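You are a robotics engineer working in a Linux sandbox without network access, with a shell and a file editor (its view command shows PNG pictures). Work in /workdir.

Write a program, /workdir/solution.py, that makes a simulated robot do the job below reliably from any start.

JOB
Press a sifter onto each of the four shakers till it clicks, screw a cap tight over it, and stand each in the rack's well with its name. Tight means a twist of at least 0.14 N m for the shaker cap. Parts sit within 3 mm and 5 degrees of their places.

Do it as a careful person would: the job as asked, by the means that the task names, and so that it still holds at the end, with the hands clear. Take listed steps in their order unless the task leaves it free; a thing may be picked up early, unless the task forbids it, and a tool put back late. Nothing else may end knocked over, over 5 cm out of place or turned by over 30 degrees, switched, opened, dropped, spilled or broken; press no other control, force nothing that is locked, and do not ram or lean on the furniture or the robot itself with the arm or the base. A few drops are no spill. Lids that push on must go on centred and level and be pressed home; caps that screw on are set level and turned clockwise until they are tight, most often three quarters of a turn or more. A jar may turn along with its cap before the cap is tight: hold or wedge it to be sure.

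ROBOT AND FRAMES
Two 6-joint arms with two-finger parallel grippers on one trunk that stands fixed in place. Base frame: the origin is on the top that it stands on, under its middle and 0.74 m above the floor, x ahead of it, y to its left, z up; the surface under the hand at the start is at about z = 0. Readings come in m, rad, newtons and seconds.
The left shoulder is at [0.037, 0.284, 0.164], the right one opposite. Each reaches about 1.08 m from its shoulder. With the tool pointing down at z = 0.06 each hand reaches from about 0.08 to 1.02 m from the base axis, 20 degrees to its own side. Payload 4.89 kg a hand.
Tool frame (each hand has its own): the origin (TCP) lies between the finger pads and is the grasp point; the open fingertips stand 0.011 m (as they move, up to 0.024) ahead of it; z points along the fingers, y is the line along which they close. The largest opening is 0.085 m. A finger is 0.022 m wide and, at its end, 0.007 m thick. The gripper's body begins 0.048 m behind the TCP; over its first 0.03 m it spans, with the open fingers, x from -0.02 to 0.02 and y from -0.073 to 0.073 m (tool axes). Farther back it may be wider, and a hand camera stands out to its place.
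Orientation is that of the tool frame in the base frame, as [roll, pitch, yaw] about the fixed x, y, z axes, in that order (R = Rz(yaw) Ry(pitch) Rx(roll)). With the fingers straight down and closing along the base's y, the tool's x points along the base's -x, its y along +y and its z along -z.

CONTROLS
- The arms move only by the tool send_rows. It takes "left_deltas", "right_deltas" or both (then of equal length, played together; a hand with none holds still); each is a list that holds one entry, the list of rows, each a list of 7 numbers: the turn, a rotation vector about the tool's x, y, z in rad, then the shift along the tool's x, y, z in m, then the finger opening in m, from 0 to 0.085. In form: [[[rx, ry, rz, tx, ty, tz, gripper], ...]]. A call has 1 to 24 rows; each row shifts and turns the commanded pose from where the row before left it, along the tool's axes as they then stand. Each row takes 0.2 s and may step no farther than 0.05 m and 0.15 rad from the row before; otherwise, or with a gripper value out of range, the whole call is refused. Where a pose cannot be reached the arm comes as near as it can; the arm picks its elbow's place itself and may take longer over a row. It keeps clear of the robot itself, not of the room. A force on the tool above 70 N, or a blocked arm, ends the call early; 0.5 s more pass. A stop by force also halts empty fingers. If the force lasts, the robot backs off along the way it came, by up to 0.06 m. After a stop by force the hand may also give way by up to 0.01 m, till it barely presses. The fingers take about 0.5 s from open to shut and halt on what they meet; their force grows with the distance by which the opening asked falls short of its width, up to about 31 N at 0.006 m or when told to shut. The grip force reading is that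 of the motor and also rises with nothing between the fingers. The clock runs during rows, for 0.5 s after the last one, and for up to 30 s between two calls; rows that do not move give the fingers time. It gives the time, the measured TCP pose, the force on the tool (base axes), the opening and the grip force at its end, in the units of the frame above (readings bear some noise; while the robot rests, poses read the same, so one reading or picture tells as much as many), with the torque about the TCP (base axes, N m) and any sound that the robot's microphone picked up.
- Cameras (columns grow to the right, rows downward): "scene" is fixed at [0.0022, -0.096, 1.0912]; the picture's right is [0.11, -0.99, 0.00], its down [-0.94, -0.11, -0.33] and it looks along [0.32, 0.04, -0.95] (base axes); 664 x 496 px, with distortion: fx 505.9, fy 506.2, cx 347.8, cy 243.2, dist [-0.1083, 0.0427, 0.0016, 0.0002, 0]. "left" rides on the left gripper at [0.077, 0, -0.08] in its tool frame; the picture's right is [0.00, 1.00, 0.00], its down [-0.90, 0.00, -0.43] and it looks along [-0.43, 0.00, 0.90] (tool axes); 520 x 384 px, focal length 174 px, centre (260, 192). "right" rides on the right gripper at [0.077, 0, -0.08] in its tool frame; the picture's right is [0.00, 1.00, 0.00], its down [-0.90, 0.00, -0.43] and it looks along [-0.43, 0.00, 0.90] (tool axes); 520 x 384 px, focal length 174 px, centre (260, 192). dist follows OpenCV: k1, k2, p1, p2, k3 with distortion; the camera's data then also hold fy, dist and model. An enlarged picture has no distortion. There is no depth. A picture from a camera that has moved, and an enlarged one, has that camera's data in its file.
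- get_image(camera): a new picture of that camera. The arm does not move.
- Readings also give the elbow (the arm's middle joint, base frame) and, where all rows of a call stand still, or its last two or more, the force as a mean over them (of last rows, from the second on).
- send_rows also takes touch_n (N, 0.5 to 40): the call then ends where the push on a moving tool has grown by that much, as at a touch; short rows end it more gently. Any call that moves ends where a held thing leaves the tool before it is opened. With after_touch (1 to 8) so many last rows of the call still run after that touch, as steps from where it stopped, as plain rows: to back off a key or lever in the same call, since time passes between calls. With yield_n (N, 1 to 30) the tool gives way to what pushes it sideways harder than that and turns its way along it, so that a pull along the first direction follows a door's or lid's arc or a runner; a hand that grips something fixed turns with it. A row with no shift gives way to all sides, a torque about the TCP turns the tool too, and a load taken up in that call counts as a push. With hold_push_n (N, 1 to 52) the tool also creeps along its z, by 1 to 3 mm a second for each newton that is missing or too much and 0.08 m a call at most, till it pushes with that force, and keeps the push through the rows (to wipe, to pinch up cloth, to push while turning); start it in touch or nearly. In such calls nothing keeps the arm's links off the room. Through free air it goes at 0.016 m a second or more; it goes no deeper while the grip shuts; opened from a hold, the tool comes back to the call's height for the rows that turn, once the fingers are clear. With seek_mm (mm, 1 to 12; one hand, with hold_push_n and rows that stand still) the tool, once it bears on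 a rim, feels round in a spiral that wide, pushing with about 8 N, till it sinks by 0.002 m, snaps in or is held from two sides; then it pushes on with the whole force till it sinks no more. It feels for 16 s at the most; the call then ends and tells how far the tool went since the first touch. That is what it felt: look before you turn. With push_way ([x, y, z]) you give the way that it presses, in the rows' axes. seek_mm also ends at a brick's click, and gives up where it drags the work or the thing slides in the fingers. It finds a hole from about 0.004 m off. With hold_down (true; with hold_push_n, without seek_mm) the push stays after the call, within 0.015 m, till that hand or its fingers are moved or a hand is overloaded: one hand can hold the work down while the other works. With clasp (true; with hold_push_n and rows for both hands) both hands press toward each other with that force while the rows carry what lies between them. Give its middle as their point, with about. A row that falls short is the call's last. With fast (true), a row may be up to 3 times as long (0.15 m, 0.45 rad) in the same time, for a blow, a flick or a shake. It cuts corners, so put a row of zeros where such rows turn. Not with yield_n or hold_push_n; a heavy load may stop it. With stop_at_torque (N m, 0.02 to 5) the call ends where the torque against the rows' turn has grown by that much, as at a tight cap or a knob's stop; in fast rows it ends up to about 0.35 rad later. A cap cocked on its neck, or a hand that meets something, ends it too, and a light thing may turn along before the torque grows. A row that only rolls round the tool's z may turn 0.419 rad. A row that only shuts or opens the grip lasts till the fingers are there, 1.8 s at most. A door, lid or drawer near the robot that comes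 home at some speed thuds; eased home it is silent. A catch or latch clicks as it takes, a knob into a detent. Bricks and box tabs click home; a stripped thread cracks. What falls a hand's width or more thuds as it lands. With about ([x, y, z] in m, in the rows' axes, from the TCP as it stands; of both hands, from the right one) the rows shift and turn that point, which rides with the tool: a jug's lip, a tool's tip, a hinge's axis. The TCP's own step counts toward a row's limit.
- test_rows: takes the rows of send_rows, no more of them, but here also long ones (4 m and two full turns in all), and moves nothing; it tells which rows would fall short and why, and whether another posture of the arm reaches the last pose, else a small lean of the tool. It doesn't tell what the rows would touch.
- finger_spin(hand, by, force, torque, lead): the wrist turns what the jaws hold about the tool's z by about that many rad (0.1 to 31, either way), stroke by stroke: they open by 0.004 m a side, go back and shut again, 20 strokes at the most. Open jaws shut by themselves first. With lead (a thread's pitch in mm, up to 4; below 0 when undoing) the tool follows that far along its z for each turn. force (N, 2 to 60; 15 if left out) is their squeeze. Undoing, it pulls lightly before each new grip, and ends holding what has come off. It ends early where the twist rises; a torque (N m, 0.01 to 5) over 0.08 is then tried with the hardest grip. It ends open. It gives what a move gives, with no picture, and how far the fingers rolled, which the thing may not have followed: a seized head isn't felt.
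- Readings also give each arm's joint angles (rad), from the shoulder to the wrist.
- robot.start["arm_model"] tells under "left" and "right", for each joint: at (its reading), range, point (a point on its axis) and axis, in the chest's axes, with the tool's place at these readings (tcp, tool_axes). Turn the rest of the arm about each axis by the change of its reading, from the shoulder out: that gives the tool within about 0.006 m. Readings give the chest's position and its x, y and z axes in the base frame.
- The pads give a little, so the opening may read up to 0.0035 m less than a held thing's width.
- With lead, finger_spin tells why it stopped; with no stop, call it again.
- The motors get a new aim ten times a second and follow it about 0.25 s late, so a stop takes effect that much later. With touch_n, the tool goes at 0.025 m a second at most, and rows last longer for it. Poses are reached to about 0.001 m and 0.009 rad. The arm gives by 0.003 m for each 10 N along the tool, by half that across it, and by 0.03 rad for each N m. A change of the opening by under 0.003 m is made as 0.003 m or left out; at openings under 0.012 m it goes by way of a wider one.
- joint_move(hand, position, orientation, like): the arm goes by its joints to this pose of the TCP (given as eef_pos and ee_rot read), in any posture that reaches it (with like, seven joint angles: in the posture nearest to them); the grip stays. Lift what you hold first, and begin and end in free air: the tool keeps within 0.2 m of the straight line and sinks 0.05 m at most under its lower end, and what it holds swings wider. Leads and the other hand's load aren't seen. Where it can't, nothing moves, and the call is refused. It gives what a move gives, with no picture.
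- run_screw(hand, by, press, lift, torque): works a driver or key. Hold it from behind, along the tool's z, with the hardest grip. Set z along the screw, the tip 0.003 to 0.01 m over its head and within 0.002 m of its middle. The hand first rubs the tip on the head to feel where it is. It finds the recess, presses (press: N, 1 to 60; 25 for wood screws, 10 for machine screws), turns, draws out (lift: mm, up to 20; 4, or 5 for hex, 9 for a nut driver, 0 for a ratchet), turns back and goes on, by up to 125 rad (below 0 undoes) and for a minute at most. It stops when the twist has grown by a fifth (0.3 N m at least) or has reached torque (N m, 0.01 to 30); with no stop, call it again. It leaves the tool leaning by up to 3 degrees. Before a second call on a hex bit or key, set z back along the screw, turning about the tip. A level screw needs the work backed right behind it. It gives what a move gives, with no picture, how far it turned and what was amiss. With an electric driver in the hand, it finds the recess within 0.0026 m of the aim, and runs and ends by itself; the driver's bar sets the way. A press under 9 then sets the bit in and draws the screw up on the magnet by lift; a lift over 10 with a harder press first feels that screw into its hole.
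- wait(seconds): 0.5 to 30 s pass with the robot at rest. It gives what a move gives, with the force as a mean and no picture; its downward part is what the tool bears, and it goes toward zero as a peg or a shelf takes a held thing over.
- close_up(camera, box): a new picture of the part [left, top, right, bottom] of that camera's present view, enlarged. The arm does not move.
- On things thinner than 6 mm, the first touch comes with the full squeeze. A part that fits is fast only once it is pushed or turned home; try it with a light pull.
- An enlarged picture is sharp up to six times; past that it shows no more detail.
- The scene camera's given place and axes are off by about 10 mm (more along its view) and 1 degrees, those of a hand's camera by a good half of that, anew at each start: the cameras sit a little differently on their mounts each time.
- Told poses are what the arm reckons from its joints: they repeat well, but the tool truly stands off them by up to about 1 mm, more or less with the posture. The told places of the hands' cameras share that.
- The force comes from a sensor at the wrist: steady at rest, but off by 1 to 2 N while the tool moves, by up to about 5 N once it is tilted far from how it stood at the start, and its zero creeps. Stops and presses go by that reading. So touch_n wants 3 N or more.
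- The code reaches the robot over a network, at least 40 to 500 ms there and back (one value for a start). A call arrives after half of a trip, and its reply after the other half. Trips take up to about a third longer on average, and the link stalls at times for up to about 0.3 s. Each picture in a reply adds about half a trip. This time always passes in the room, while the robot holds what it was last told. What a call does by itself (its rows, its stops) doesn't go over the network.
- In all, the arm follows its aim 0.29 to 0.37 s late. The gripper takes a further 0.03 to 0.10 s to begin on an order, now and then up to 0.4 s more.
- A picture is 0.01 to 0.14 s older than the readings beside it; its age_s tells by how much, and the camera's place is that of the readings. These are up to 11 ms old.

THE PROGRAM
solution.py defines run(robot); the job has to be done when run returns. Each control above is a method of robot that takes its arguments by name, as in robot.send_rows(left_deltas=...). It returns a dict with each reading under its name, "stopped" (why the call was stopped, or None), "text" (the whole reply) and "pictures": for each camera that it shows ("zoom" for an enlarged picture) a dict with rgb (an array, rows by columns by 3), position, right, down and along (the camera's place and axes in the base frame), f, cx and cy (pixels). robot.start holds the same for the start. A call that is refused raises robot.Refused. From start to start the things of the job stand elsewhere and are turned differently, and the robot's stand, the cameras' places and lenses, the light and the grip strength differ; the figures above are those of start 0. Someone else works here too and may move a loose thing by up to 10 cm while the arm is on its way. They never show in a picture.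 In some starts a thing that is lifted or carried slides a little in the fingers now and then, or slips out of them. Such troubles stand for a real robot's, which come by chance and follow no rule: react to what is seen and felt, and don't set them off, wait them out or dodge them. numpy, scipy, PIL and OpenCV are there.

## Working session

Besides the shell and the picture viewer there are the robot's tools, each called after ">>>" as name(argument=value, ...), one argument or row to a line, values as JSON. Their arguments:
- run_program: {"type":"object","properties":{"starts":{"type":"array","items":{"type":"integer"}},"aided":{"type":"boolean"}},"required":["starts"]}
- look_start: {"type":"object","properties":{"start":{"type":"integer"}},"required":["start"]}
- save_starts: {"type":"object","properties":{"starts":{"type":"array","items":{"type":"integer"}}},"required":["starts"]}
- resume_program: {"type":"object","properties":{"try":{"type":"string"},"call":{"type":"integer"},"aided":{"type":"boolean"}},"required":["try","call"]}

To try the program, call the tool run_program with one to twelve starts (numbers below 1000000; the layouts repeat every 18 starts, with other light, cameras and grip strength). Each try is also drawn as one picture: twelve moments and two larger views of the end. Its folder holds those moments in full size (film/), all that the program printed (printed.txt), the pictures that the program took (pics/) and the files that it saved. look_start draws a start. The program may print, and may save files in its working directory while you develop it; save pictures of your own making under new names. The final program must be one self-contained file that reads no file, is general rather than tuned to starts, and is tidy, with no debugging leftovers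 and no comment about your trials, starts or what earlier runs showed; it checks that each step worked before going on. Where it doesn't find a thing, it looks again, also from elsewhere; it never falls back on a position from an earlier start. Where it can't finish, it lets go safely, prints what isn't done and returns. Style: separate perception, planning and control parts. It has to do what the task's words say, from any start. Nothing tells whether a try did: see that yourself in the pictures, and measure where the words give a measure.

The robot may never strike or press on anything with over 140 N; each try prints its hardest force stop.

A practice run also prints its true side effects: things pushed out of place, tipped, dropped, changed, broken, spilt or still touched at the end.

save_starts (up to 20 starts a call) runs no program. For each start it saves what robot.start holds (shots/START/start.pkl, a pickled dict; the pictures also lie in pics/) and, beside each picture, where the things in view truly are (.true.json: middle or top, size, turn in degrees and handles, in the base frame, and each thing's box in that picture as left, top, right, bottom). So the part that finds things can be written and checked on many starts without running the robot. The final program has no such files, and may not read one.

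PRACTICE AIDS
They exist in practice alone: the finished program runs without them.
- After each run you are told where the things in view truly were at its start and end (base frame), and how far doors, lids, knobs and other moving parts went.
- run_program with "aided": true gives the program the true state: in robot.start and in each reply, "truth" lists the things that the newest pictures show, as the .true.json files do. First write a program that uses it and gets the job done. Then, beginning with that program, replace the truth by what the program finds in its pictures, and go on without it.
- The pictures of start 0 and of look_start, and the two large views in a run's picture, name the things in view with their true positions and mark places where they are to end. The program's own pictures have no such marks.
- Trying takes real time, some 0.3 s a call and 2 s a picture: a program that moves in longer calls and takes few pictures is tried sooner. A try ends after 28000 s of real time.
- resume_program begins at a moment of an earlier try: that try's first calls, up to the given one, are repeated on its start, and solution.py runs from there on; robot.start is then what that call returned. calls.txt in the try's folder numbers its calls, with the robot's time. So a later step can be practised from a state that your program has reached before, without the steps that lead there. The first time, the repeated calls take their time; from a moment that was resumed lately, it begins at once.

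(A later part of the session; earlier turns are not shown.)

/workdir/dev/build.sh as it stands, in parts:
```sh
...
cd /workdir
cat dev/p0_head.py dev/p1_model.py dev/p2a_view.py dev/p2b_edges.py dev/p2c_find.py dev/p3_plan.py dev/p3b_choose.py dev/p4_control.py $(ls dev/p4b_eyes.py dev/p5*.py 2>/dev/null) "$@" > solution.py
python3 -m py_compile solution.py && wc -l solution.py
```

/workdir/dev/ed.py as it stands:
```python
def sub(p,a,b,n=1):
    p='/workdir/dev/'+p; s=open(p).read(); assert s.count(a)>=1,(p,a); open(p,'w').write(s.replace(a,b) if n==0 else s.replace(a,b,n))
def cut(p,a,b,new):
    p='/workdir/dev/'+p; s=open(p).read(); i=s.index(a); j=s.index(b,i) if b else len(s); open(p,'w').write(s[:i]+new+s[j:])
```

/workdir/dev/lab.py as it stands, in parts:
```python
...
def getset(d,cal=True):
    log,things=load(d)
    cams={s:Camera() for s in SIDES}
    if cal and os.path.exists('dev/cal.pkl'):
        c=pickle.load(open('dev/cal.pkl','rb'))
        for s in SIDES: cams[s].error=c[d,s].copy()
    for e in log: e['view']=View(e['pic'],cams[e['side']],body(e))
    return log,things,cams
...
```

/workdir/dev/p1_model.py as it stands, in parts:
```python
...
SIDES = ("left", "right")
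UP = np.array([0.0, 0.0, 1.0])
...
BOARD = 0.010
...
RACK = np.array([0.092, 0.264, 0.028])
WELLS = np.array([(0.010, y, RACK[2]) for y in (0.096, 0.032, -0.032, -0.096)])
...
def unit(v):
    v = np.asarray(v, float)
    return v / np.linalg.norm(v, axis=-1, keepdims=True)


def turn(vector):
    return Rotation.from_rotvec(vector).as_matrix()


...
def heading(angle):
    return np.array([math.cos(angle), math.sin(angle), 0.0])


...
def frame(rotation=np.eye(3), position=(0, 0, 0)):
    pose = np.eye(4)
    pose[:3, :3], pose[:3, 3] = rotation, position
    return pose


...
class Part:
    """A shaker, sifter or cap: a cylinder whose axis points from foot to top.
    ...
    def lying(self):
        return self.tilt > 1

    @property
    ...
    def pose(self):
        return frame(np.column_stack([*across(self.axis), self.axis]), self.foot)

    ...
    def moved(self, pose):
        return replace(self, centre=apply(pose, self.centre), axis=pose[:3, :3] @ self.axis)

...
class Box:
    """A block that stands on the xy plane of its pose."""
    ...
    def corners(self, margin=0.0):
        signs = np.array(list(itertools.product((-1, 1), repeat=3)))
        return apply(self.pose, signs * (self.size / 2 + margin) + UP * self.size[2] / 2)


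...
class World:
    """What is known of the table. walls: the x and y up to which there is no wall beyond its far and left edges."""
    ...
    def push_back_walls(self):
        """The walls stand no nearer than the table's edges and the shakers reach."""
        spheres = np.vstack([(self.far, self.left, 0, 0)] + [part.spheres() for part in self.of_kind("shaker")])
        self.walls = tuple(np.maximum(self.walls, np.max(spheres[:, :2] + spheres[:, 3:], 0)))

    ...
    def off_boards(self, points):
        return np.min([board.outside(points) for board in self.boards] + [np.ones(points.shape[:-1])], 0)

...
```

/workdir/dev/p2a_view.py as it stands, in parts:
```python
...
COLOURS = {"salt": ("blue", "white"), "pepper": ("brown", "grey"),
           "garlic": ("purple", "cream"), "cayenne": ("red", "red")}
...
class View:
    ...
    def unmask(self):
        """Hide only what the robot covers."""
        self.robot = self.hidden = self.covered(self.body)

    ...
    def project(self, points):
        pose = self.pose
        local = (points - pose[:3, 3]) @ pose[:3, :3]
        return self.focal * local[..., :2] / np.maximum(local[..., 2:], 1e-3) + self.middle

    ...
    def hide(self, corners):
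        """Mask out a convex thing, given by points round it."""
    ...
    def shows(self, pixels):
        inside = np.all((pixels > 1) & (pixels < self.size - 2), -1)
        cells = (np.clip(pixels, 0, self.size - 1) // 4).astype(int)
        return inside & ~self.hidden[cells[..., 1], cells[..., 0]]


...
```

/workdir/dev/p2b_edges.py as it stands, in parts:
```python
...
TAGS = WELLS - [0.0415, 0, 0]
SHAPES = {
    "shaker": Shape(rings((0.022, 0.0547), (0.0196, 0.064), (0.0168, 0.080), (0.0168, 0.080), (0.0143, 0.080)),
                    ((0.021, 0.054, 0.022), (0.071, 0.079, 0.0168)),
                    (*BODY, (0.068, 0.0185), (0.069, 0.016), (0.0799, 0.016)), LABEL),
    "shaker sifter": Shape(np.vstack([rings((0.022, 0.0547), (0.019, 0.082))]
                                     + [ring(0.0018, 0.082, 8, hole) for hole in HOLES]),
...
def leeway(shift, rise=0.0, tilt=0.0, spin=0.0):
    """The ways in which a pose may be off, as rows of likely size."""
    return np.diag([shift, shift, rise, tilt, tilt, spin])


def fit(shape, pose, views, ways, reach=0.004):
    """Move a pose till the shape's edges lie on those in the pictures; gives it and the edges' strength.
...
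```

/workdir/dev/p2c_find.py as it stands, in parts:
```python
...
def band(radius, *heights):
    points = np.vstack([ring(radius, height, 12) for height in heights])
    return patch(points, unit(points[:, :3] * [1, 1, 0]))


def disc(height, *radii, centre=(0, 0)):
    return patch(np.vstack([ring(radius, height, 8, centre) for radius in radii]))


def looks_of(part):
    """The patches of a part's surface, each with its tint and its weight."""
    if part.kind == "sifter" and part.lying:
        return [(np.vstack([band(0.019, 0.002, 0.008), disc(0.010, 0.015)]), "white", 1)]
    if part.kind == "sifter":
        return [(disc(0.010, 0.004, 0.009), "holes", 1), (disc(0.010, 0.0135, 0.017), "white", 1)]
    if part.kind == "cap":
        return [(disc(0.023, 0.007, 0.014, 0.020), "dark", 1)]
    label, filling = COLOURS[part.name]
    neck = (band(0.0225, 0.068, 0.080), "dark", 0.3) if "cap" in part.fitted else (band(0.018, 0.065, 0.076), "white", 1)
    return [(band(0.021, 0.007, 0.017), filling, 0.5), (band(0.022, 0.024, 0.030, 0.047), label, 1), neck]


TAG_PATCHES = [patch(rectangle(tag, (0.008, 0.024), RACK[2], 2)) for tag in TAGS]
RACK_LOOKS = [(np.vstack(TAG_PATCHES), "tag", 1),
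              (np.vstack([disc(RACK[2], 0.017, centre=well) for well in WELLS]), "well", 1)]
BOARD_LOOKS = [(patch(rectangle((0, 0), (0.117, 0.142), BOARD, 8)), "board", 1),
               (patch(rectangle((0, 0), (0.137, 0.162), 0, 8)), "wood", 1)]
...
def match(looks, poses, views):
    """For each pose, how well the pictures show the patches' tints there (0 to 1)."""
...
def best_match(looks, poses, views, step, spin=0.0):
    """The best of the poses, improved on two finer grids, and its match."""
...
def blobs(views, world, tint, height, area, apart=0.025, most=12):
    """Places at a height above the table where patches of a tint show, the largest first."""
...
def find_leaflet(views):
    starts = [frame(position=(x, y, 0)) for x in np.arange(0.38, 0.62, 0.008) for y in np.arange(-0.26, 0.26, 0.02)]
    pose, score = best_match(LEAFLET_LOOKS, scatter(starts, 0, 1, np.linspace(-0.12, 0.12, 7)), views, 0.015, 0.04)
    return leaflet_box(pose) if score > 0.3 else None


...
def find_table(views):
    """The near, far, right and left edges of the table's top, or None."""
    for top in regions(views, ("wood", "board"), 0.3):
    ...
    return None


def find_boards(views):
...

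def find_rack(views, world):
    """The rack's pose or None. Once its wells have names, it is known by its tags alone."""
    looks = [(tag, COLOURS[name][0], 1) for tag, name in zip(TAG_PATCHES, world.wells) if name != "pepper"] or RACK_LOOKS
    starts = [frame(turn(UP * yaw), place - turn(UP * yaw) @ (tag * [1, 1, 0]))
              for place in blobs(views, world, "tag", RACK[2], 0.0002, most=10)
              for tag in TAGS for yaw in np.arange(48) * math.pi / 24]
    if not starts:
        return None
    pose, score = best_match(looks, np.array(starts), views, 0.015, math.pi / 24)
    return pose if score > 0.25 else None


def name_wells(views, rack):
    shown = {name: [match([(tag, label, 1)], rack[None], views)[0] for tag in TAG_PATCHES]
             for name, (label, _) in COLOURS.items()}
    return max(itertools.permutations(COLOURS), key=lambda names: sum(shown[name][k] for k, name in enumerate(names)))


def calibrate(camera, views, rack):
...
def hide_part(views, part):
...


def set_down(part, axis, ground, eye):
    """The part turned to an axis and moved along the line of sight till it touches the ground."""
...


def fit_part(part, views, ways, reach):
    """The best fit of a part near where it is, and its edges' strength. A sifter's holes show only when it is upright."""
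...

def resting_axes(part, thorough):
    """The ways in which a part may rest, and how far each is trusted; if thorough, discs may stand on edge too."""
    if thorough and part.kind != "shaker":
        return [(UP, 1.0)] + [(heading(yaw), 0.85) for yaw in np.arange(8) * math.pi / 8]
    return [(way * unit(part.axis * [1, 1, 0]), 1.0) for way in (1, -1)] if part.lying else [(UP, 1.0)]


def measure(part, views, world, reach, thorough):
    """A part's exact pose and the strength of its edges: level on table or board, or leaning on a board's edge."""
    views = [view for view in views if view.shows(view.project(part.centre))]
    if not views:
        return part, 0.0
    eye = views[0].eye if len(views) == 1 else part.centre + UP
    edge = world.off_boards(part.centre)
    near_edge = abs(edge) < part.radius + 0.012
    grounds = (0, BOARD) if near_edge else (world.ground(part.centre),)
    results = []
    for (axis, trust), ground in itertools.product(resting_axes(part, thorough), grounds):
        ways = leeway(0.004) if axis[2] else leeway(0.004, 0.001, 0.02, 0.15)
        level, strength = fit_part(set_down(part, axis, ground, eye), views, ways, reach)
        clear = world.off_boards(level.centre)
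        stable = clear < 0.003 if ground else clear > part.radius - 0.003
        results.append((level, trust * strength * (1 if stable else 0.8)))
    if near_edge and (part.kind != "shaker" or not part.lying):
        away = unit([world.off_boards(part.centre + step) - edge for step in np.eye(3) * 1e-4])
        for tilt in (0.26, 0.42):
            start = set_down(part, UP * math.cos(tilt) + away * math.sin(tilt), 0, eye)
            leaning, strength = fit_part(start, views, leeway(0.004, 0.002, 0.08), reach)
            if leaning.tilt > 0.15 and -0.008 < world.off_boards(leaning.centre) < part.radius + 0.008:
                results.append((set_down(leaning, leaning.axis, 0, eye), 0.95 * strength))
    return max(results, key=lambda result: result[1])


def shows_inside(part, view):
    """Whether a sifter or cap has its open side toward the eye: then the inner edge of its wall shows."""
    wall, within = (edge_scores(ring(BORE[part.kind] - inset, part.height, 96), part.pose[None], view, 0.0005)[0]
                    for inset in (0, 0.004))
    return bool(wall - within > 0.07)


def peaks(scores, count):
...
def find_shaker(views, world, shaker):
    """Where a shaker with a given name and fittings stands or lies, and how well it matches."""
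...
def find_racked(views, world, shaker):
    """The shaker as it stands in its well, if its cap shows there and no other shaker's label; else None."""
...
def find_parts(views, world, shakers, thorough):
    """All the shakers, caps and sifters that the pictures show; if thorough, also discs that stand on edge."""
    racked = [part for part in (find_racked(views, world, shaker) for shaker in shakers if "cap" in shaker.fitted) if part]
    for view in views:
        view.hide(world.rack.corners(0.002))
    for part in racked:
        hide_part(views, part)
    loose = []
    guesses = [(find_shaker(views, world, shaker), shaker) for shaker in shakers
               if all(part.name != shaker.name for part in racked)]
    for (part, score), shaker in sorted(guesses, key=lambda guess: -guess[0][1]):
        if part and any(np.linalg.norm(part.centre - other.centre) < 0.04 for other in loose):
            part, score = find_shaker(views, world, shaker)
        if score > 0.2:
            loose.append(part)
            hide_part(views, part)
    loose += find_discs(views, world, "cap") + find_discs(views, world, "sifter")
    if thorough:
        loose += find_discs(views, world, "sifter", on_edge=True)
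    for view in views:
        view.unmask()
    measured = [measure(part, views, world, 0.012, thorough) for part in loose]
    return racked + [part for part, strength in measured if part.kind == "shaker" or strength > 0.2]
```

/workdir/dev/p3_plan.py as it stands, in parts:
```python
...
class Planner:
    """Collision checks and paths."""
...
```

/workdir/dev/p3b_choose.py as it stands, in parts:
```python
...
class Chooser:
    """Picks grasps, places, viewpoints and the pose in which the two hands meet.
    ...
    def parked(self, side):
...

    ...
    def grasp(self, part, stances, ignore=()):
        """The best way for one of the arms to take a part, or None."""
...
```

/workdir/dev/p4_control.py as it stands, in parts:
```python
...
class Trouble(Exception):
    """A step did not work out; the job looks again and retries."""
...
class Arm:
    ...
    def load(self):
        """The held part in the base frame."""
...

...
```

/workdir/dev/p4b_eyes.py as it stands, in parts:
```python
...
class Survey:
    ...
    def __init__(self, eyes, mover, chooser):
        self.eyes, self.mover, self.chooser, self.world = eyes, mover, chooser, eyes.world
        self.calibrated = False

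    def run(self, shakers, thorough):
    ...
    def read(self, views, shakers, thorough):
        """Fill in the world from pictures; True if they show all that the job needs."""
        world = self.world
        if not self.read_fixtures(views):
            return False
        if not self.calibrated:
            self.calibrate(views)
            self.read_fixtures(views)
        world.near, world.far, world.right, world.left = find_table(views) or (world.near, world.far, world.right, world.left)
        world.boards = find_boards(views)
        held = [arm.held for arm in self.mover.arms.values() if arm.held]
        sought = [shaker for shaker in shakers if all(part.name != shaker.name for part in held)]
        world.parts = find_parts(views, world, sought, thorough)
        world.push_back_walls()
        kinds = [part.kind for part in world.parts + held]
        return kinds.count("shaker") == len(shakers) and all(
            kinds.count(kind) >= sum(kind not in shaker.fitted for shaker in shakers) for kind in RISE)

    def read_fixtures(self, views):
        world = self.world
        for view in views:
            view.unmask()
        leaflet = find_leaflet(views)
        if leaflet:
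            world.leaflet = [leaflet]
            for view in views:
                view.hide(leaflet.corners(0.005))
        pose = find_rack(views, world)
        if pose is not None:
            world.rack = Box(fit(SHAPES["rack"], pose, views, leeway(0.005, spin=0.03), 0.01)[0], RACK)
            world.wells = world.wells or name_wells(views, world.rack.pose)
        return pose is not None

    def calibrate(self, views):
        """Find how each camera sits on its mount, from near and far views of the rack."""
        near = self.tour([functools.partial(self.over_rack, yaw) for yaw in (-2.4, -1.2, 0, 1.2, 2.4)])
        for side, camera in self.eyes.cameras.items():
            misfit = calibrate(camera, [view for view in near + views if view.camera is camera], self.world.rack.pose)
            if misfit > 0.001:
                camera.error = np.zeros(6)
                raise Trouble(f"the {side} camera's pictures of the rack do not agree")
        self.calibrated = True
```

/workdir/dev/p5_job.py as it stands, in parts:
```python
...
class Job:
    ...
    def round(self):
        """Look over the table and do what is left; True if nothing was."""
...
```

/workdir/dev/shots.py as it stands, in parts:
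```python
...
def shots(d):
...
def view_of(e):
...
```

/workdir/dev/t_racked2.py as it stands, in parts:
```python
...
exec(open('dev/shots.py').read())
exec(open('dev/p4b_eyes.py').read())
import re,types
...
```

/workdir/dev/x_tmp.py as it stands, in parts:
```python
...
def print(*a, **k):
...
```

View /workdir/view/a.png

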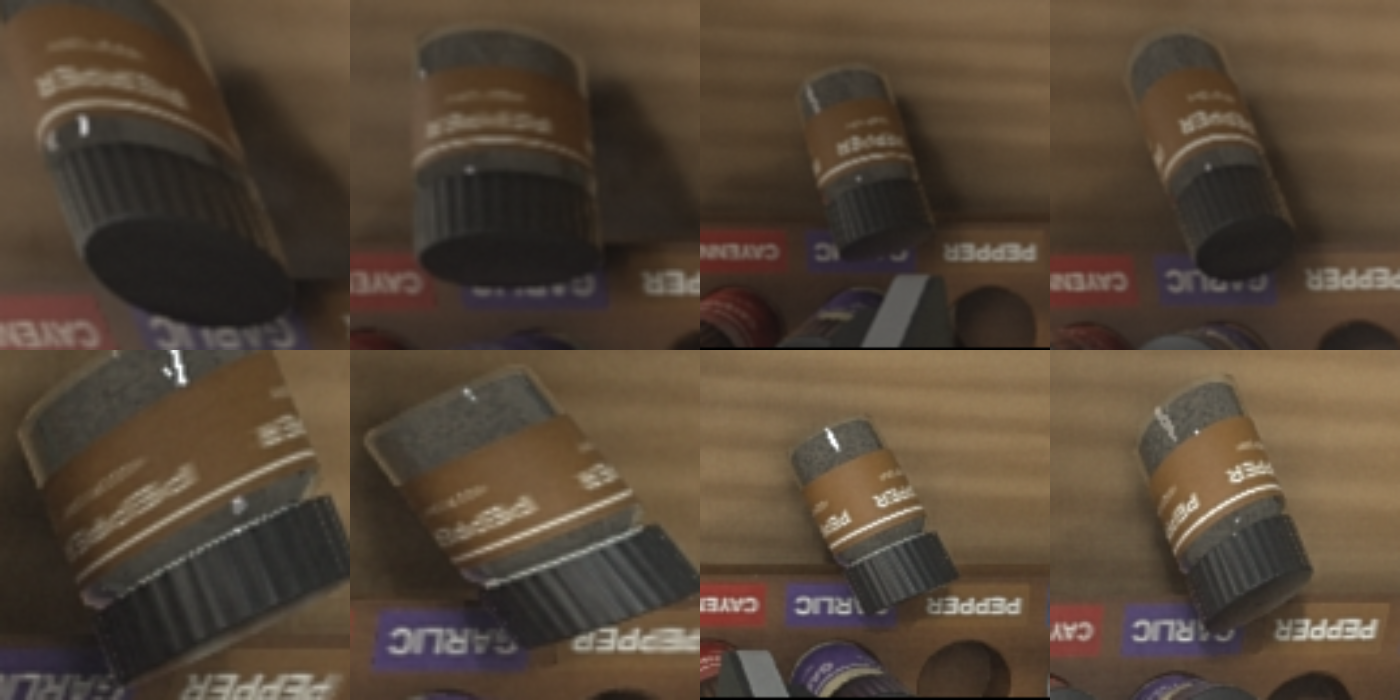

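```bash
cd /workdir; ls runs/026_start58; ls -d runs/*/shots.pkl | wc -l; cat > dev/t_rack.py <<'EOF'
# margins of the rack finder on first surveys (uncalibrated cameras)
exec(open('dev/shots.py').read())
import re
from multiprocessing import Pool
def first_views(d):
    if d[:3] in('010','011','012'):
        log,things,cams=getset('runs/'+d,cal=False); V=[e['view'] for e in log if e['tag'].startswith('s')][:16] if 'tag' in log[0] else None
        return V
    S=shots(d); V=[view_of(S[k]) for k in sorted(S)[:16]]
    for v in V: v.camera.error=np.zeros(6)
    return V
def job(d):
    V=first_views(d); W=World(); lf=find_leaflet(V)
    if lf:
        W.leaflet=[lf]
        for v in V: v.hide(lf.corners(.005))
    t=time.time(); p=find_rack(V,W); t=time.time()-t
    if p is None: return d,'NONE'
    starts=np.array([frame(turn(UP*yaw),place-turn(UP*yaw)@(tag*[1,1,0])) for place in blobs(V,W,"tag",RACK[2],0.0002,most=10) for tag in TAGS for yaw in np.arange(48)*math.pi/24])
    far=(np.linalg.norm(starts[:,:3,3]-p[:3,3],axis=1)>.04)|(starts[:,:3,0]@p[:3,0]<.8)
    q,s2=best_match(RACK_LOOKS,starts[far],V,.015,math.pi/24); s1=match(RACK_LOOKS,p[None],V)[0]
    p=fit(SHAPES["rack"],p,V,leeway(0.005,spin=0.03),0.01)[0]
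    names=name_wells(V,p); tags=[match([(tag,COLOURS[n][0],1)],p[None],V)[0] for tag,n in zip(TAG_PATCHES,COLOURS)]
    return d,p[:2,3].round(3).tolist(),f'{s1:.2f} next {s2:.2f} at',q[:2,3].round(2).tolist(),'' if names==tuple(COLOURS) else names,np.round(tags,2).tolist(),f'{t:.0f}s'
if __name__=='__main__':
    D=[d[5:] for a in sys.argv[1:] for d in sorted(glob.glob(f'runs/{a}')) if os.path.exists(d+'/shots.pkl')]
    with Pool(2) as P:
        for r in P.map(job,D,1): print(*r)
EOF
python3 - <<'EOF'
exec(open('/workdir/dev/ed.py').read())
sub('p2c_find.py','''RACK_LOOKS = [(np.vstack(TAG_PATCHES), "tag", 1),
              (np.vstack([disc(RACK[2], 0.017, centre=well) for well in WELLS]), "well", 1)]
''','''RACK_LOOKS = ([(tag, "tag", 1) for tag in TAG_PATCHES]
              + [(disc(RACK[2], 0.008, 0.017, centre=well), "well", 1) for well in WELLS])
''')
EOF
time python3 dev/t_rack.py '018*' '022*' '023*' '026*'
```

```text
calls.txt
film
film.png
log.txt
moves.txt
pics
printed.txt
shots.pkl
solution.py
60
018_start0 [0.32, 0.029] 0.46 next 0.31 at [0.32, -0.04]  [0.57, 0.07, 0.55, 0.65] 1s
018_start1 [0.328, -0.049] 0.47 next 0.34 at [0.33, -0.1]  [0.47, 0.04, 0.54, 0.82] 1s
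018_start10 [0.354, 0.087] 0.47 next 0.31 at [0.35, 0.04]  [0.88, 0.07, 0.63, 0.74] 1s
018_start11 [0.348, 0.04] 0.48 next 0.33 at [0.35, 0.09]  [0.67, 0.05, 0.54, 0.7] 1s
018_start12 [0.351, -0.009] 0.47 next 0.30 at [0.35, -0.09]  [0.6, 0.05, 0.53, 0.52] 1s
018_start2 [0.346, -0.073] 0.46 next 0.32 at [0.35, -0.02]  [0.6, 0.04, 0.57, 0.81] 1s
018_start3 [0.35, 0.048] 0.44 next 0.30 at [0.35, 0.1]  [0.45, 0.05, 0.44, 0.57] 1s
018_start4 [0.326, 0.001] 0.47 next 0.34 at [0.32, -0.05]  [0.59, 0.05, 0.61, 0.79] 1s
018_start5 [0.381, 0.146] 0.48 next 0.30 at [0.36, 0.1]  [0.57, 0.08, 0.46, 0.56] 1s
018_start6 [0.343, 0.041] 0.47 next 0.34 at [0.34, 0.09]  [0.62, 0.05, 0.61, 0.69] 1s
018_start7 [0.346, 0.021] 0.45 next 0.33 at [0.35, -0.03]  [0.58, 0.05, 0.5, 0.63] 1s
018_start9 [0.369, -0.032] 0.44 next 0.34 at [0.38, -0.08]  [0.7, 0.09, 0.6, 0.74] 1s
022_start42 [0.35, 0.042] 0.52 next 0.36 at [0.35, 0.09]  [0.59, 0.04, 0.7, 0.85] 1s
022_start50 [0.328, 0.022] 0.42 next 0.32 at [0.32, -0.03]  [0.68, 0.05, 0.41, 0.53] 1s
023_start36 [0.31, 0.031] 0.44 next 0.34 at [0.31, -0.02]  [0.43, 0.04, 0.43, 0.58] 1s
023_start37 [0.327, -0.051] 0.46 next 0.34 at [0.33, -0.1]  [0.54, 0.04, 0.6, 0.82] 1s
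023_start38 [0.344, -0.063] 0.49 next 0.31 at [0.35, -0.13]  [0.57, 0.04, 0.51, 0.68] 1s
023_start40 [0.314, -0.003] 0.47 next 0.35 at [0.32, 0.05]  [0.61, 0.04, 0.51, 0.61] 1s
023_start43 [0.352, 0.023] 0.46 next 0.34 at [0.36, -0.04]  [0.46, 0.08, 0.56, 0.74] 1s
023_start44 [0.375, 0.048] 0.50 next 0.34 at [0.37, 0.1]  [0.63, 0.05, 0.55, 0.72] 1s
023_start45 [0.372, -0.042] 0.45 next 0.31 at [0.38, -0.09]  [0.47, 0.03, 0.3, 0.44] 1s
023_start49 [0.26, 0.076] 0.42 next 0.28 at [0.27, 0.02]  [0.4, 0.04, 0.5, 0.69] 1s
023_start51 [0.339, 0.05] 0.45 next 0.33 at [0.34, 0.1]  [0.7, 0.04, 0.44, 0.57] 1s
023_start52 [0.342, -0.104] 0.47 next 0.33 at [0.34, -0.15]  [0.68, 0.07, 0.72, 0.84] 1s
023_start53 [0.354, -0.088] 0.49 next 0.32 at [0.36, -0.15]  [0.51, 0.04, 0.56, 0.8] 1s
023_start57 [0.349, 0.043] 0.44 next 0.31 at [0.35, 0.09]  [0.66, 0.06, 0.44, 0.47] 1s
026_start58 [0.321, 0.007] 0.45 next 0.31 at [0.32, 0.06]  [0.5, 0.05, 0.62, 0.83] 1s
026_start59 [0.371, 0.148] 0.42 next 0.32 at [0.39, 0.19]  [0.48, 0.07, 0.36, 0.36] 1s
026_start60 [0.355, 0.042] 0.44 next 0.32 at [0.36, -0.01]  [0.56, 0.04, 0.39, 0.5] 1s
026_start61 [0.354, 0.032] 0.39 next 0.30 at [0.35, 0.08]  [0.23, 0.03, 0.13, 0.2] 1s
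026_start62 [0.372, 0.049] 0.48 next 0.35 at [0.37, -0.0]  [0.82, 0.07, 0.72, 0.79] 1s
026_start63 [0.374, -0.039] 0.51 next 0.36 at [0.39, -0.09]  [0.71, 0.04, 0.76, 0.91] 1s
026_start64 [0.349, 0.094] 0.47 next 0.30 at [0.35, 0.03]  [0.81, 0.04, 0.54, 0.63] 1s
026_start65 [0.347, 0.035] 0.47 next 0.34 at [0.35, 0.09]  [0.57, 0.05, 0.63, 0.77] 1s
026_start66 [0.346, -0.007] 0.38 next 0.28 at [0.34, -0.06]  [0.36, 0.04, 0.43, 0.55] 1s
026_start67 [0.263, 0.081] 0.39 next 0.27 at [0.27, 0.03]  [0.59, 0.04, 0.44, 0.58] 1s
026_start68 [0.326, 0.015] 0.48 next 0.32 at [0.32, 0.08]  [0.76, 0.05, 0.58, 0.6] 1s
026_start69 [0.335, 0.046] 0.44 next 0.31 at [0.34, 0.1]  [0.76, 0.05, 0.55, 0.6] 1s
real	1m35.734s
user	3m1.994s
sys	0m2.988s
```

```bash
cd /workdir; python3 - <<'EOF'
exec(open('/workdir/dev/ed.py').read())
sub('p2c_find.py','''def name_wells(views, rack):
    shown = {name: [match([(tag, label, 1)], rack[None], views)[0] for tag in TAG_PATCHES]
             for name, (label, _) in COLOURS.items()}
    return max(itertools.permutations(COLOURS), key=lambda names: sum(shown[name][k] for k, name in enumerate(names)))
''','''def name_wells(views, rack):
    """The names of the wells in their order; none if the tags don't show clearly."""
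    orders = {names: match(tag_looks(names), rack[None], views)[0] for names in itertools.permutations(COLOURS)}
    names = max(orders, key=orders.get)
    return names if orders[names] > 0.3 else ()
''')
sub('p2c_find.py','''def find_rack(views, world):
    """The rack's pose or None. Once its wells have names, it is known by its tags alone."""
    looks = [(tag, COLOURS[name][0], 1) for tag, name in zip(TAG_PATCHES, world.wells) if name != "pepper"] or RACK_LOOKS
''','''def tag_looks(names):
    """The rack's tags in an order, but for the brown one, which hardly differs from the rack's wood."""
    return [(tag, COLOURS[name][0], 1) for tag, name in zip(TAG_PATCHES, names) if COLOURS[name][0] != "brown"]


def find_rack(views, world):
    """The rack's pose or None. Once its wells have names, it is known by its tags alone."""
    looks = tag_looks(world.wells) or RACK_LOOKS
''')
sub('p4b_eyes.py','''        if not self.calibrated:
            self.calibrate(views)
            self.read_fixtures(views)
''','''        if not world.wells:
            self.calibrate(views)
            world.wells = self.read_fixtures(views) and name_wells(views, world.rack.pose) or ()
        if not world.wells:
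            raise Trouble("the rack's tags do not show clearly")
''')
sub('p4b_eyes.py','''            world.wells = world.wells or name_wells(views, world.rack.pose)
''','')
sub('p4b_eyes.py','''        self.calibrated = False
''','')
sub('p4b_eyes.py','''        self.calibrated = True
''','')
sub('p2c_find.py','''    neck = (band(0.0225, 0.068, 0.080), "dark", 0.3) if "cap" in part.fitted else (band(0.018, 0.065, 0.076), "white", 1)
    return [(band(0.021, 0.007, 0.017), filling, 0.5), (band(0.022, 0.024, 0.030, 0.047), label, 1), neck]
''','''    head = (band(0.018, 0.065, 0.076), "white", 1)
    if "cap" in part.fitted:
        head = (np.vstack([band(0.0225, 0.068, 0.080), disc(0.0855, 0.005, 0.010, 0.015, 0.019)]), "dark", 0.7)
    return [(band(0.021, 0.007, 0.017), filling, 0.5), (band(0.022, 0.024, 0.030, 0.047), label, 1), head]
''')
EOF
cat > dev/surveys.py <<'EOF'
# all logged surveys: surveys(d) yields (call, entries, fitted, held)
exec(open('dev/shots.py').read())
import re,types
from multiprocessing import Pool
def surveys(d,most=99):
    S=shots(d); fitted={n:() for n in COLOURS}; lo=0; cur=None; seen=set()
    for l in open(f'runs/{d}/log.txt'):
        if m:=re.match(r'\s+\[(\d+) t\d+\] == round',l): lo=int(m[1])
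        if m:=re.match(r'\s+\[\d+ t\d+\] == (start_cap) (\w+)',l): fitted[m[2]]=('sifter',); cur=m[2]
        if cur and re.match(r'\s+\[\d+ t\d+\] screw 5',l): fitted[cur]=('sifter','cap'); cur=None
        if (m:=re.match(r'\s+\[(\d+) t\d+\] survey',l)) and int(m[1]) not in seen:
            seen.add(int(m[1]))
            if len(seen)>most: return
            E=[e for n,e in S.items() if lo<n<=int(m[1]) and e['tool'][2,3]>.2]
            if len(E)>=16: yield int(m[1]),E,dict(fitted)
def views_of(E):
    V=[view_of(e) for e in E]
    for e,v in zip(E,V):
        if e['held']: hide_part([v],e['held'].moved(e['tool'])); v.robot=v.hidden
    return V
def world_of(V):
    W=World(wells=tuple(COLOURS)); lf=find_leaflet(V); W.leaflet=[lf]
    for v in V: v.hide(lf.corners(.005))
    W.rack=Box(fit(SHAPES["rack"],find_rack(V,W),V,leeway(0.005,spin=0.03),0.01)[0],RACK)
    W.near,W.far,W.right,W.left=find_table(V); W.boards=find_boards(V); return W
def dirs(args): return [d[5:] for a in args for d in sorted(glob.glob(f'runs/{a}')) if os.path.exists(d+'/shots.pkl')]
EOF
cat > dev/t_jars.py <<'EOF'
# colour score and edge strength of each shaker, and of the best false one
exec(open('dev/surveys.py').read())
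def job(d):
    out=[]
    for n,E,fitted in surveys(d,4):
        V=views_of(E); W=world_of(V); held=[e['held'].name for e in E if e['held']]
        tags=match(tag_looks(COLOURS),W.rack.pose[None],V)[0]
        jars=[Part('shaker',np.zeros(3),UP,k,f) for k,f in fitted.items() if k not in held]
        racked=[p for p in (find_racked(V,W,j) for j in jars if 'cap' in j.fitted) if p]
        for v in V: v.hide(W.rack.corners(.002))
        for p in racked: hide_part(V,p)
        base=[v.hidden for v in V]; G=[]
        for j in jars:
            if any(p.name==j.name for p in racked): continue
            G.append((j,*find_shaker(V,W,j)))
        for j,p,s in G:
            if p and s>.12: hide_part(V,p)
        F=[find_shaker(V,W,j) for j,_,_ in G]
        for v in V: v.unmask()
        for (j,p,s),(q,s2) in zip(G,F):
            m=p and measure(p,V,W,.012,False); m2=q and measure(q,V,W,.012,False)
            out.append((d,n,j.name,len(j.fitted),p and p.lying,round(s,2),m and round(m[1],2),round(s2,2),m2 and round(m2[1],2),p and m[0].centre.round(3).tolist(),round(tags,2)))
    return out
if __name__=='__main__':
    with Pool(2) as P: R=sum(P.map(job,dirs(sys.argv[1:]),1),[])
    pickle.dump(R,open('/tmp/jars.pkl','wb')); print(len(R))
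EOF
time python3 dev/t_jars.py '023*' '026*' '018_start[15679]'
```

```text
209
real	5m30.587s
user	10m44.574s
sys	0m2.074s
```

```bash
cd /workdir; python3 - <<'EOF'
import pickle,numpy as np
R=pickle.load(open('/tmp/jars.pkl','rb'))
f=lambda r:[float(x) if isinstance(x,np.floating) else x for x in r]
print('tags min',min(r[-1] for r in R))
for name in ('salt','pepper','garlic','cayenne'):
  for k in (0,1,2):
    Q=[r for r in R if r[2]==name and r[3]==k]
    if Q: print(name,k,len(Q),'true',np.percentile([r[5] for r in Q],[0,10,50]).round(2),'edge',np.percentile([r[6] or 0 for r in Q],[0,10,50]).round(2),'false',np.percentile([r[7] for r in Q],[50,90,100]).round(2),'edge',np.percentile([r[8] or 0 for r in Q],[50,90,100]).round(2))
for r in R:
    if r[5]<.27 or (r[6] or 0)<.27 or r[7]>.17: print(*f(r))
EOF
```

```text
tags min 0.77
salt 0 50 true [0.35 0.45 0.64] edge [0.29 0.4  0.46] false [0. 0. 0.] edge [0. 0. 0.]
salt 2 3 true [0.28 0.28 0.28] edge [0.49 0.49 0.5 ] false [0. 0. 0.] edge [0. 0. 0.]
pepper 0 48 true [0.   0.53 0.68] edge [0.   0.44 0.5 ] false [0.   0.   0.27] edge [0.   0.   0.12]
pepper 2 6 true [0.41 0.41 0.5 ] edge [0.23 0.24 0.38] false [0. 0. 0.] edge [0. 0. 0.]
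garlic 0 43 true [0.35 0.48 0.63] edge [0.4  0.42 0.46] false [0. 0. 0.] edge [0. 0. 0.]
garlic 1 5 true [0.42 0.42 0.47] edge [0.49 0.49 0.56] false [0. 0. 0.] edge [0. 0. 0.]
garlic 2 2 true [0.84 0.84 0.84] edge [0.63 0.63 0.64] false [0. 0. 0.] edge [0. 0. 0.]
cayenne 0 51 true [0.69 0.71 0.81] edge [0.43 0.44 0.49] false [0. 0. 0.] edge [0. 0. 0.]
cayenne 1 1 true [0.67 0.67 0.67] edge [0.53 0.53 0.53] false [0. 0. 0.] edge [0. 0. 0.]
023_start36 53 pepper 0 False 0.54 0.51 0.27 0.12 [0.125, 0.095, 0.04] 0.92
023_start43 87 pepper 0 False 0.04 0.12 0.04 0.12 [0.141, -0.281, 0.04] 0.92
023_start43 167 pepper 0 None 0.0 None 0.0 None None 0.92
026_start60 397 pepper 2 True 0.42 0.23 0.0 None [0.279, 0.021, 0.026] 0.8
026_start60 421 pepper 2 True 0.41 0.24 0.0 None [0.27, 0.02, 0.022] 0.8
026_start60 445 pepper 2 True 0.41 0.24 0.0 None [0.268, 0.019, 0.022] 0.8
```

```bash
cd /workdir; python3 - <<'EOF'
exec(open('/workdir/dev/ed.py').read())
cut('p2c_find.py','def resting_axes(part, thorough):','def shows_inside(part, view):','''def resting_axes(part, thorough):
    """The ways in which a part may rest, and how far each is trusted; if thorough, discs may stand on edge too."""
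    if thorough and part.kind != "shaker":
        return [(UP, 1.0)] + [(heading(yaw), 0.85) for yaw in np.arange(8) * math.pi / 8]
    return [(way * unit(part.axis * [1, 1, 0]), 1.0) for way in (1, -1)] if part.lying else [(UP, 1.0)]


def level_fits(part, views, world, eye, reach, thorough):
    """Fits of a part that rests level on the table or a board."""
    near_edge = abs(world.off_boards(part.centre)) < part.radius + 0.012
    grounds = (0, BOARD) if near_edge else (world.ground(part.centre),)
    for (axis, trust), ground in itertools.product(resting_axes(part, thorough), grounds):
        ways = leeway(0.004) if axis[2] else leeway(0.004, 0.001, 0.02, 0.15)
        level, strength = fit_part(set_down(part, axis, ground, eye), views, ways, reach)
        clear = world.off_boards(level.centre)
        stable = clear < 0.003 if ground else clear > part.radius - 0.003
        yield level, trust * strength * (1 if stable else 0.8)


def leaning_fits(part, views, world, eye, reach):
    """Fits of an upright part that leans on a board's edge."""
    edge = world.off_boards(part.centre)
    if abs(edge) < part.radius + 0.012:
        away = unit([world.off_boards(part.centre + step) - edge for step in np.eye(3) * 1e-4])
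        for tilt in (0.26, 0.42):
            start = set_down(part, UP * math.cos(tilt) + away * math.sin(tilt), 0, eye)
            leaning, strength = fit_part(start, views, leeway(0.004, 0.002, 0.08), reach)
            if leaning.tilt > 0.15 and -0.008 < world.off_boards(leaning.centre) < part.radius + 0.008:
                yield set_down(leaning, leaning.axis, 0, eye), 0.95 * strength


def propped_fits(shaker, views, world, eye, reach):
    """Fits of a lying shaker with one end up on something."""
    for (axis, _), slope in itertools.product(resting_axes(shaker, False), (-0.7, -0.45, -0.2, 0.2, 0.45, 0.7)):
        start = set_down(shaker, axis * math.cos(slope) + UP * math.sin(slope), 0, eye)
        propped, strength = fit_part(start, views, leeway(0.004, 0.003, 0.08, 0.15), reach)
        if propped.lying and abs(propped.axis[2]) > 0.06:
            yield propped, 0.92 * strength


def measure(part, views, world, reach, thorough):
    """A part's exact pose and the strength of its edges."""
    views = [view for view in views if view.shows(view.project(part.centre))]
    if not views:
        return part, 0.0
    eye = views[0].eye if len(views) == 1 else part.centre + UP
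    tilted_fits = propped_fits if part.kind == "shaker" and part.lying else leaning_fits
    return max(*level_fits(part, views, world, eye, reach, thorough), *tilted_fits(part, views, world, eye, reach),
               (part, 0.0), key=lambda result: result[1])


''')
sub('p1_model.py','return self.tilt > 1\n','return self.tilt > 0.7\n')
sub('p2c_find.py','        if score > 0.2:\n','        if score > 0.12:\n')
EOF
cat dev/ed.py; grep -n "def shows_inside" dev/p2c_find.py
cat > /tmp/a.py <<'EOF'
exec(open('dev/surveys.py').read())
for d,ns in (('026_start60',(397,421,445,500)),('026_start59',(50,406))):
  for n,E,fitted in surveys(d,6):
    if n<ns[0]: continue
    V=views_of(E); W=world_of(V); t=time.time()
    W.parts=find_parts(V,W,[Part('shaker',np.zeros(3),UP,k,f) for k,f in fitted.items()],False); W.push_back_walls()
    for p in W.parts:
        if p.lying:
            C=Chooser(Planner(KIN,W)); g=C.grasp(p,[C.parked(s) for s in SIDES])
            print(d,n,len(V),p.label,p.centre.round(4),p.axis.round(2),round(measure(p,V,W,.003,False)[1],2),g and (g.side,round(g.cost,1),g.pose[:3,2].round(2)),round(time.time()-t))
EOF
python3 /tmp/a.py
```

```text
def sub(p,a,b,n=1):
    p='/workdir/dev/'+p; s=open(p).read(); assert s.count(a)>=1,(p,a); open(p,'w').write(s.replace(a,b) if n==0 else s.replace(a,b,n))
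def cut(p,a,b,new):
    p='/workdir/dev/'+p; s=open(p).read(); i=s.index(a); j=s.index(b,i) if b else len(s); open(p,'w').write(s[:i]+new+s[j:])
269:def shows_inside(part, view):
026_start60 397 16 cayenne shaker [0.1394 0.2867 0.022 ] [-1.    0.09  0.  ] 0.5 ('left', np.float64(7.5), array([-0.31,  0.22, -0.93])) 6
026_start60 397 16 pepper shaker [0.27   0.0134 0.0364] [0.84 0.37 0.4 ] 0.43 ('right', np.float64(1.0), array([-0.26, -0.12, -0.96])) 9
026_start60 421 16 cayenne shaker [0.1395 0.2865 0.0221] [-1.    0.09  0.01] 0.49 ('left', np.float64(7.5), array([-0.31,  0.22, -0.93])) 6
026_start60 421 16 pepper shaker [0.27   0.0134 0.0363] [0.84 0.37 0.4 ] 0.43 ('right', np.float64(1.0), array([-0.26, -0.12, -0.96])) 8
026_start60 445 16 cayenne shaker [0.1395 0.2865 0.022 ] [-1.    0.09  0.  ] 0.5 ('left', np.float64(7.5), array([-0.31,  0.22, -0.93])) 6
026_start60 445 16 pepper shaker [0.27   0.0133 0.0364] [0.84 0.37 0.4 ] 0.43 ('right', np.float64(1.0), array([-0.26, -0.12, -0.96])) 9
026_start60 475 30 cayenne shaker [0.1389 0.2869 0.0216] [-1.    0.1  -0.01] 0.48 ('left', np.float64(7.5), array([-0.3 ,  0.22, -0.93])) 12
026_start60 475 30 pepper shaker [0.27   0.0134 0.0363] [0.84 0.37 0.4 ] 0.43 ('right', np.float64(1.0), array([-0.26, -0.11, -0.96])) 16
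026_start60 658 16 pepper shaker [0.2701 0.0137 0.0364] [0.84 0.37 0.4 ] 0.43 ('right', np.float64(1.0), array([-0.26, -0.11, -0.96])) 8
026_start59 54 16 salt shaker [ 0.1482 -0.1832  0.0224] [-0.92 -0.38 -0.  ] 0.57 ('right', np.float64(2.8), array([ 0.48, -0.2 , -0.86])) 14
026_start59 54 16 pepper shaker [0.1604 0.611  0.022 ] [-0.97  0.24 -0.01] 0.47 ('left', np.float64(1.8), array([ 0.31, -0.27, -0.91])) 16
026_start59 237 16 salt shaker [ 0.1482 -0.1833  0.0222] [-0.92 -0.38 -0.  ] 0.58 ('right', np.float64(2.8), array([ 0.48, -0.2 , -0.86])) 9
026_start59 237 16 pepper shaker [0.1606 0.6103 0.0222] [-0.97  0.26  0.  ] 0.46 ('left', np.float64(1.7), array([ 0.43, -0.29, -0.85])) 11
026_start59 406 16 salt shaker [ 0.1482 -0.1834  0.0223] [-0.92 -0.38 -0.  ] 0.57 ('right', np.float64(2.8), array([ 0.48, -0.2 , -0.86])) 9
026_start59 406 16 pepper shaker [0.2479 0.0157 0.0227] [ 0.48  0.88 -0.  ] 0.51 ('left', np.float64(1.4), array([-0.18, -0.32, -0.93])) 13
```

```bash
cd /workdir; p(){ awk -v a=$2 -v b=$3 '$1>=a && $1<=b' runs/026_start$1/moves.txt | cut -c1-260; }; echo 63; p 63 402 408; sed -n '/\[435 t/,/\[452 t/p' runs/026_start63/log.txt | cut -c1-170; p 63 436 440; echo 67; p 67 68 74; grep -m2 "survey" runs/026_start67/log.txt | cut -c60-400; echo 58; p 58 587 603; sed -n '/\[588 t/,/\[601 t/p' runs/026_start58/log.txt | cut -c1-170
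```

```text
63
402 819.7 right 13 sum [-0.1839, 0.3781, 0.9056, 0.173, 0.0616, 0.1436] 0.057999999999999996 {} -> [0.1891, -0.2258, 0.1433] [-2.658, -0.679, -2.211] [0.3, 1.4, 2.1] [0.06, 0.05, -0.04] 0.058
404 824.8 right 1 sum [0.0169, -0.0161, -0.0118, 0.0023, 0.0049, -0.0001] 0.057999999999999996 {} -> [0.1847, -0.226, 0.1436] [-2.66, -0.67, -2.187] [0.5, 1.9, 2.2] [0.05, 0.07, -0.07] 0.058
405 825.7 right 1 sum [0.0, 0.0, 0.0, 0.0, 0.0, 0.0] 0.06 {} -> [0.1847, -0.2261, 0.1436] [-2.66, -0.672, -2.187] [0.5, 1.6, 2.1] [0.08, 0.06, -0.07] 0.0608
406 833.2 right 18 sum [0.0039, -0.0012, 0.0015, -0.0002, 0.0009, 0.16] 0.06 {'touch_n': 6.0} -> [0.1932, -0.3396, 0.0329] [-2.651, -0.671, -2.194] [0.7, 2.2, 2.8] [0.04, 0.08, -0.07] 0.0608
407 835.4 right 7 sum [-0.0, -0.0, 0.0, 0.0004, -0.0006, -0.1587] 0.06 {} -> [0.1829, -0.2257, 0.1433] [-2.65, -0.67, -2.192] [0.5, 1.4, 2.1] [0.06, 0.06, -0.07] 0.0608
408 836.3 left 1 sum [0.0, 0.0, 0.0, 0.0, 0.0, 0.0] 0.06 {} -> [0.4488, 0.3794, 0.3505] [3.14, 0.002, 3.141] [0.1, -0.4, 0.5] [0.03, 0.03, 0.0] 0.0597
  [435 t874] sees sifter s0.66 [199.0, -349.0, 12.6] shift 1.2 
  [441 t890] seize right sifter gap 0.038 gf 32.9 lean 0.96
  [443 t892] held sifter s0.63 at [-7.7, 0.4, 20.0] moved [0.2, 0.4, -0.6] lean [45.5, 0.0] 
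  [445 t897] held sifter s0.57 at [-7.6, 0.1, 20.0] moved [0.1, -0.2, 0.0] lean [45.4, 0.0] 
  [448 t907] touch True sifter foot [150.4, -59.5, 0.9] F [-0.6, 0.2, -1.1]
  [452 t913] sees sifter s0.71 [150.6, -59.9, 5.0] shift 0.6 
436 879.8 right 1 sum [0.0252, -0.0294, -0.0388, 0.0033, 0.0047, -0.001] 0.06 {} -> [0.2488, -0.3061, 0.1375] [-3.011, -0.526, -2.709] [0.1, 2.0, 0.3] [-0.23, -0.01, 0.12] 0.0608
437 885.3 right 14 sum [-0.0015, 0.0017, -0.0013, 0.0006, 0.0002, 0.1204] 0.06 {'touch_n': 6.0} -> [0.2007, -0.3458, 0.034] [-3.013, -0.527, -2.707] [0.3, 2.3, 0.1] [-0.25, 0.01, 0.13] 0.0608
438 886.3 right 1 sum [-0.0005, 0.0009, 0.0005, 0.0005, 0.0004, -0.0004] 0.06 {} -> [0.2003, -0.3449, 0.035] [-3.011, -0.526, -2.707] [0.2, 2.0, -0.1] [-0.23, 0.02, 0.11] 0.0608
439 887.2 right 1 sum [-0.0025, 0.0019, 0.0004, -0.0, -0.0005, 0.0006] 0.06 {} -> [0.1998, -0.3458, 0.0348] [-3.011, -0.526, -2.707] [-0.1, 2.4, 0.0] [-0.27, -0.04, 0.14] 0.0608
440 888.2 right 1 sum [-0.0025, 0.0019, 0.0004, -0.0006, 0.0, -0.0001] 0.06 {} -> [0.2012, -0.3462, 0.0348] [-3.018, -0.532, -2.712] [-0.3, 2.3, 0.3] [-0.27, -0.06, 0.16] 0.0608
67
68 131.0 right 11 sum [-0.0001, 0.0092, 1.0454, -0.095, -0.3692, 0.032] 0.057999999999999996 {} -> [0.368, -0.3313, 0.134] [3.14, -0.003, 2.882] [0.5, 0.8, 0.7] [-0.12, 0.07, 0.01] 0.0581
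70 133.4 right 1 sum [0.0016, -0.003, 0.0022, 0.0003, -0.0022, -0.0005] 0.057999999999999996 {} -> [0.3673, -0.3336, 0.1336] [3.142, -0.002, 2.88] [-0.2, 0.2, 0.7] [-0.03, -0.02, 0.01] 0.0581
71 134.3 right 1 sum [0.0, 0.0, 0.0, 0.0, 0.0, 0.0] 0.06 {} -> [0.3672, -0.3334, 0.1345] [3.142, -0.002, 2.88] [0.3, 0.2, 0.7] [-0.04, 0.04, 0.01] 0.0609
72 139.2 right 12 sum [-0.0004, -0.002, 0.0002, -0.0, 0.0001, 0.1] 0.06 {'touch_n': 6.0} -> [0.3669, -0.3338, 0.0379] [3.142, -0.002, 2.88] [-0.1, 0.1, 0.7] [-0.02, -0.01, -0.01] 0.0609
73 140.8 right 5 sum [-0.0, 0.0, 0.0, 0.0001, 0.0005, -0.0966] 0.06 {} -> [0.3666, -0.3329, 0.1352] [3.141, 0.002, 2.88] [-0.3, -0.5, 0.9] [0.06, -0.05, -0.01] 0.0609
74 143.1 right 8 sum [0.0003, 0.002, -0.2616, -0.0893, -0.0318, -0.2147] 0.06 {} -> [0.4498, -0.3801, 0.35] [-3.14, 0.0, 3.142] [0.4, -0.6, 0.5] [0.06, 0.06, -0.01] 0.0609
01,0.424) salL(0.239,-0.427) pep(0.388,0.164) gar(0.271,-0.148) cap(0.401,0.302) cap(0.403,0.032) cap(0.374,-0.194) cap(0.216,0.378) sif(0.367,-0.333) sif(0.072,0.297) sif(0.004,0.108) sif(0.233,0.563) cpu 18
501,0.424) salL(0.239,-0.427) pep(0.388,0.165) gar(0.165,-0.030) cap(0.401,0.302) cap(0.403,0.033) cap(0.374,-0.194) cap(0.216,0.378) sif(0.371,-0.276) sif(0.004,0.108) sif(0.072,0.297) sif(0.233,0.563) cpu 42
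58
587 1295.9 left 23 sum [-0.3578, -0.3009, -2.3242, -0.4286, 0.0628, 0.1061] 0.057999999999999996 {} -> [0.2452, 0.3486, 0.1337] [-3.051, 0.398, -0.509] [0.8, -1.7, 0.3] [0.17, 0.06, -0.01] 0.0581
589 1300.0 left 1 sum [-0.0038, -0.0188, 0.0013, 0.0015, -0.0016, 0.0001] 0.057999999999999996 {} -> [0.247, 0.3501, 0.1335] [-3.056, 0.415, -0.504] [0.9, -0.9, -0.1] [0.08, 0.1, 0.02] 0.0581
590 1301.9 left 1 sum [0.0, 0.0, 0.0, 0.0, 0.0, 0.0] 0.06 {} -> [0.2471, 0.3501, 0.1335] [-3.056, 0.415, -0.504] [0.2, -0.7, 0.0] [0.05, 0.01, 0.01] 0.0607
591 1307.5 left 13 sum [0.0032, -0.0015, 0.0044, 0.0005, 0.0005, 0.11] 0.06 {'touch_n': 6.0} -> [0.2129, 0.3801, 0.0326] [-3.047, 0.419, -0.51] [0.8, -0.8, -0.4] [0.09, 0.09, 0.03] 0.0607
592 1308.7 left 1 sum [-0.0082, 0.002, -0.0015, 0.0004, 0.0006, -0.0007] 0.06 {} -> [0.2131, 0.3791, 0.0336] [-3.058, 0.417, -0.513] [0.3, -1.2, -0.5] [0.14, 0.03, -0.01] 0.0607
593 1309.9 left 1 sum [0.0016, -0.0002, -0.004, 0.0002, -0.0001, 0.0006] 0.06 {} -> [0.2136, 0.3793, 0.0324] [-3.058, 0.417, -0.504] [0.1, -0.7, -0.3] [0.08, -0.01, 0.0] 0.0607
594 1311.1 left 1 sum [0.0052, 0.0005, 0.0042, -0.0006, 0.0002, -0.0004] 0.06 {} -> [0.2122, 0.3792, 0.0334] [-3.048, 0.419, -0.51] [1.0, -0.5, 0.5] [0.01, 0.09, 0.05] 0.0607
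595 1313.2 left 1 sum [0.0, 0.0, 0.0, 0.0, 0.0, 0.0] 0.0 {} -> [0.2122, 0.3792, 0.0333] [-3.048, 0.419, -0.51] [0.8, -1.0, 0.1] [0.1, 0.08, 0.02] 0.0381
596 1315.2 left 5 sum [0.0, -0.0, 0.0, -0.0448, -0.0094, -0.1] 0.0 {} -> [0.2121, 0.3799, 0.1433] [-3.049, 0.419, -0.51] [-0.3, -0.3, -0.5] [0.01, -0.05, 0.01] 0.0381
598 1319.0 left 9 sum [0.3278, -0.2807, 0.6864, 0.1857, 0.2162, -0.1088] 0.0 {} -> [0.1683, 0.0975, 0.137] [3.134, 0.721, -1.32] [0.6, -1.9, -0.6] [0.24, 0.05, 0.05] 0.0377
600 1321.0 left 1 sum [0.0009, 0.0017, -0.0046, 0.0, -0.0, 0.0] 0.0 {} -> [0.1684, 0.0976, 0.137] [-3.14, 0.716, -1.304] [1.0, -1.8, -0.4] [0.2, 0.1, 0.09] 0.0377
601 1324.7 left 11 sum [0.0023, -0.0033, 0.0075, 0.0641, 0.001, 0.0748] 0.0 {'touch_n': 6.0} -> [0.167, 0.0982, 0.0798] [-3.14, 0.715, -1.312] [0.1, -0.9, 0.6] [0.01, 0.02, 0.02] 0.0377
602 1326.2 left 3 sum [0.0, -0.0, 0.0, -0.0366, 0.0001, -0.0429] 0.0 {} -> [0.1669, 0.0979, 0.1367] [-3.14, 0.717, -1.313] [0.7, -2.3, -0.4] [0.25, 0.06, 0.05] 0.0377
603 1327.4 right 1 sum [0.0, 0.0, 0.0, 0.0, 0.0, 0.0] 0.06 {} -> [0.4503, -0.379, 0.3511] [-3.138, -0.002, -3.141] [0.1, 0.9, 0.6] [-0.11, 0.04, 0.01] 0.0588
  [588 t1296] sees sifter s0.62 FLIPPED [213.1, 381.3, 10.6] shift 0.7 
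  [595 t1313] seize left sifter gap 0.0381 gf 26.7 lean 0.72
  [597 t1315] held sifter s0.49 at [8.3, 0.0, 20.9] moved [-0.7, 0.0, -0.1] lean [-37.8, 0.1] 
  [599 t1319] held sifter s0.51 at [8.7, 0.3, 20.9] moved [0.4, 0.3, 0.0] lean [-37.8, 0.1] 
Looking again: the left arm did not arrive (stopped in row 8 (left hand): the force on the tool changed by as much as was asked; the commanded pose now lies on the row's 
  [601 t1325] == round
```

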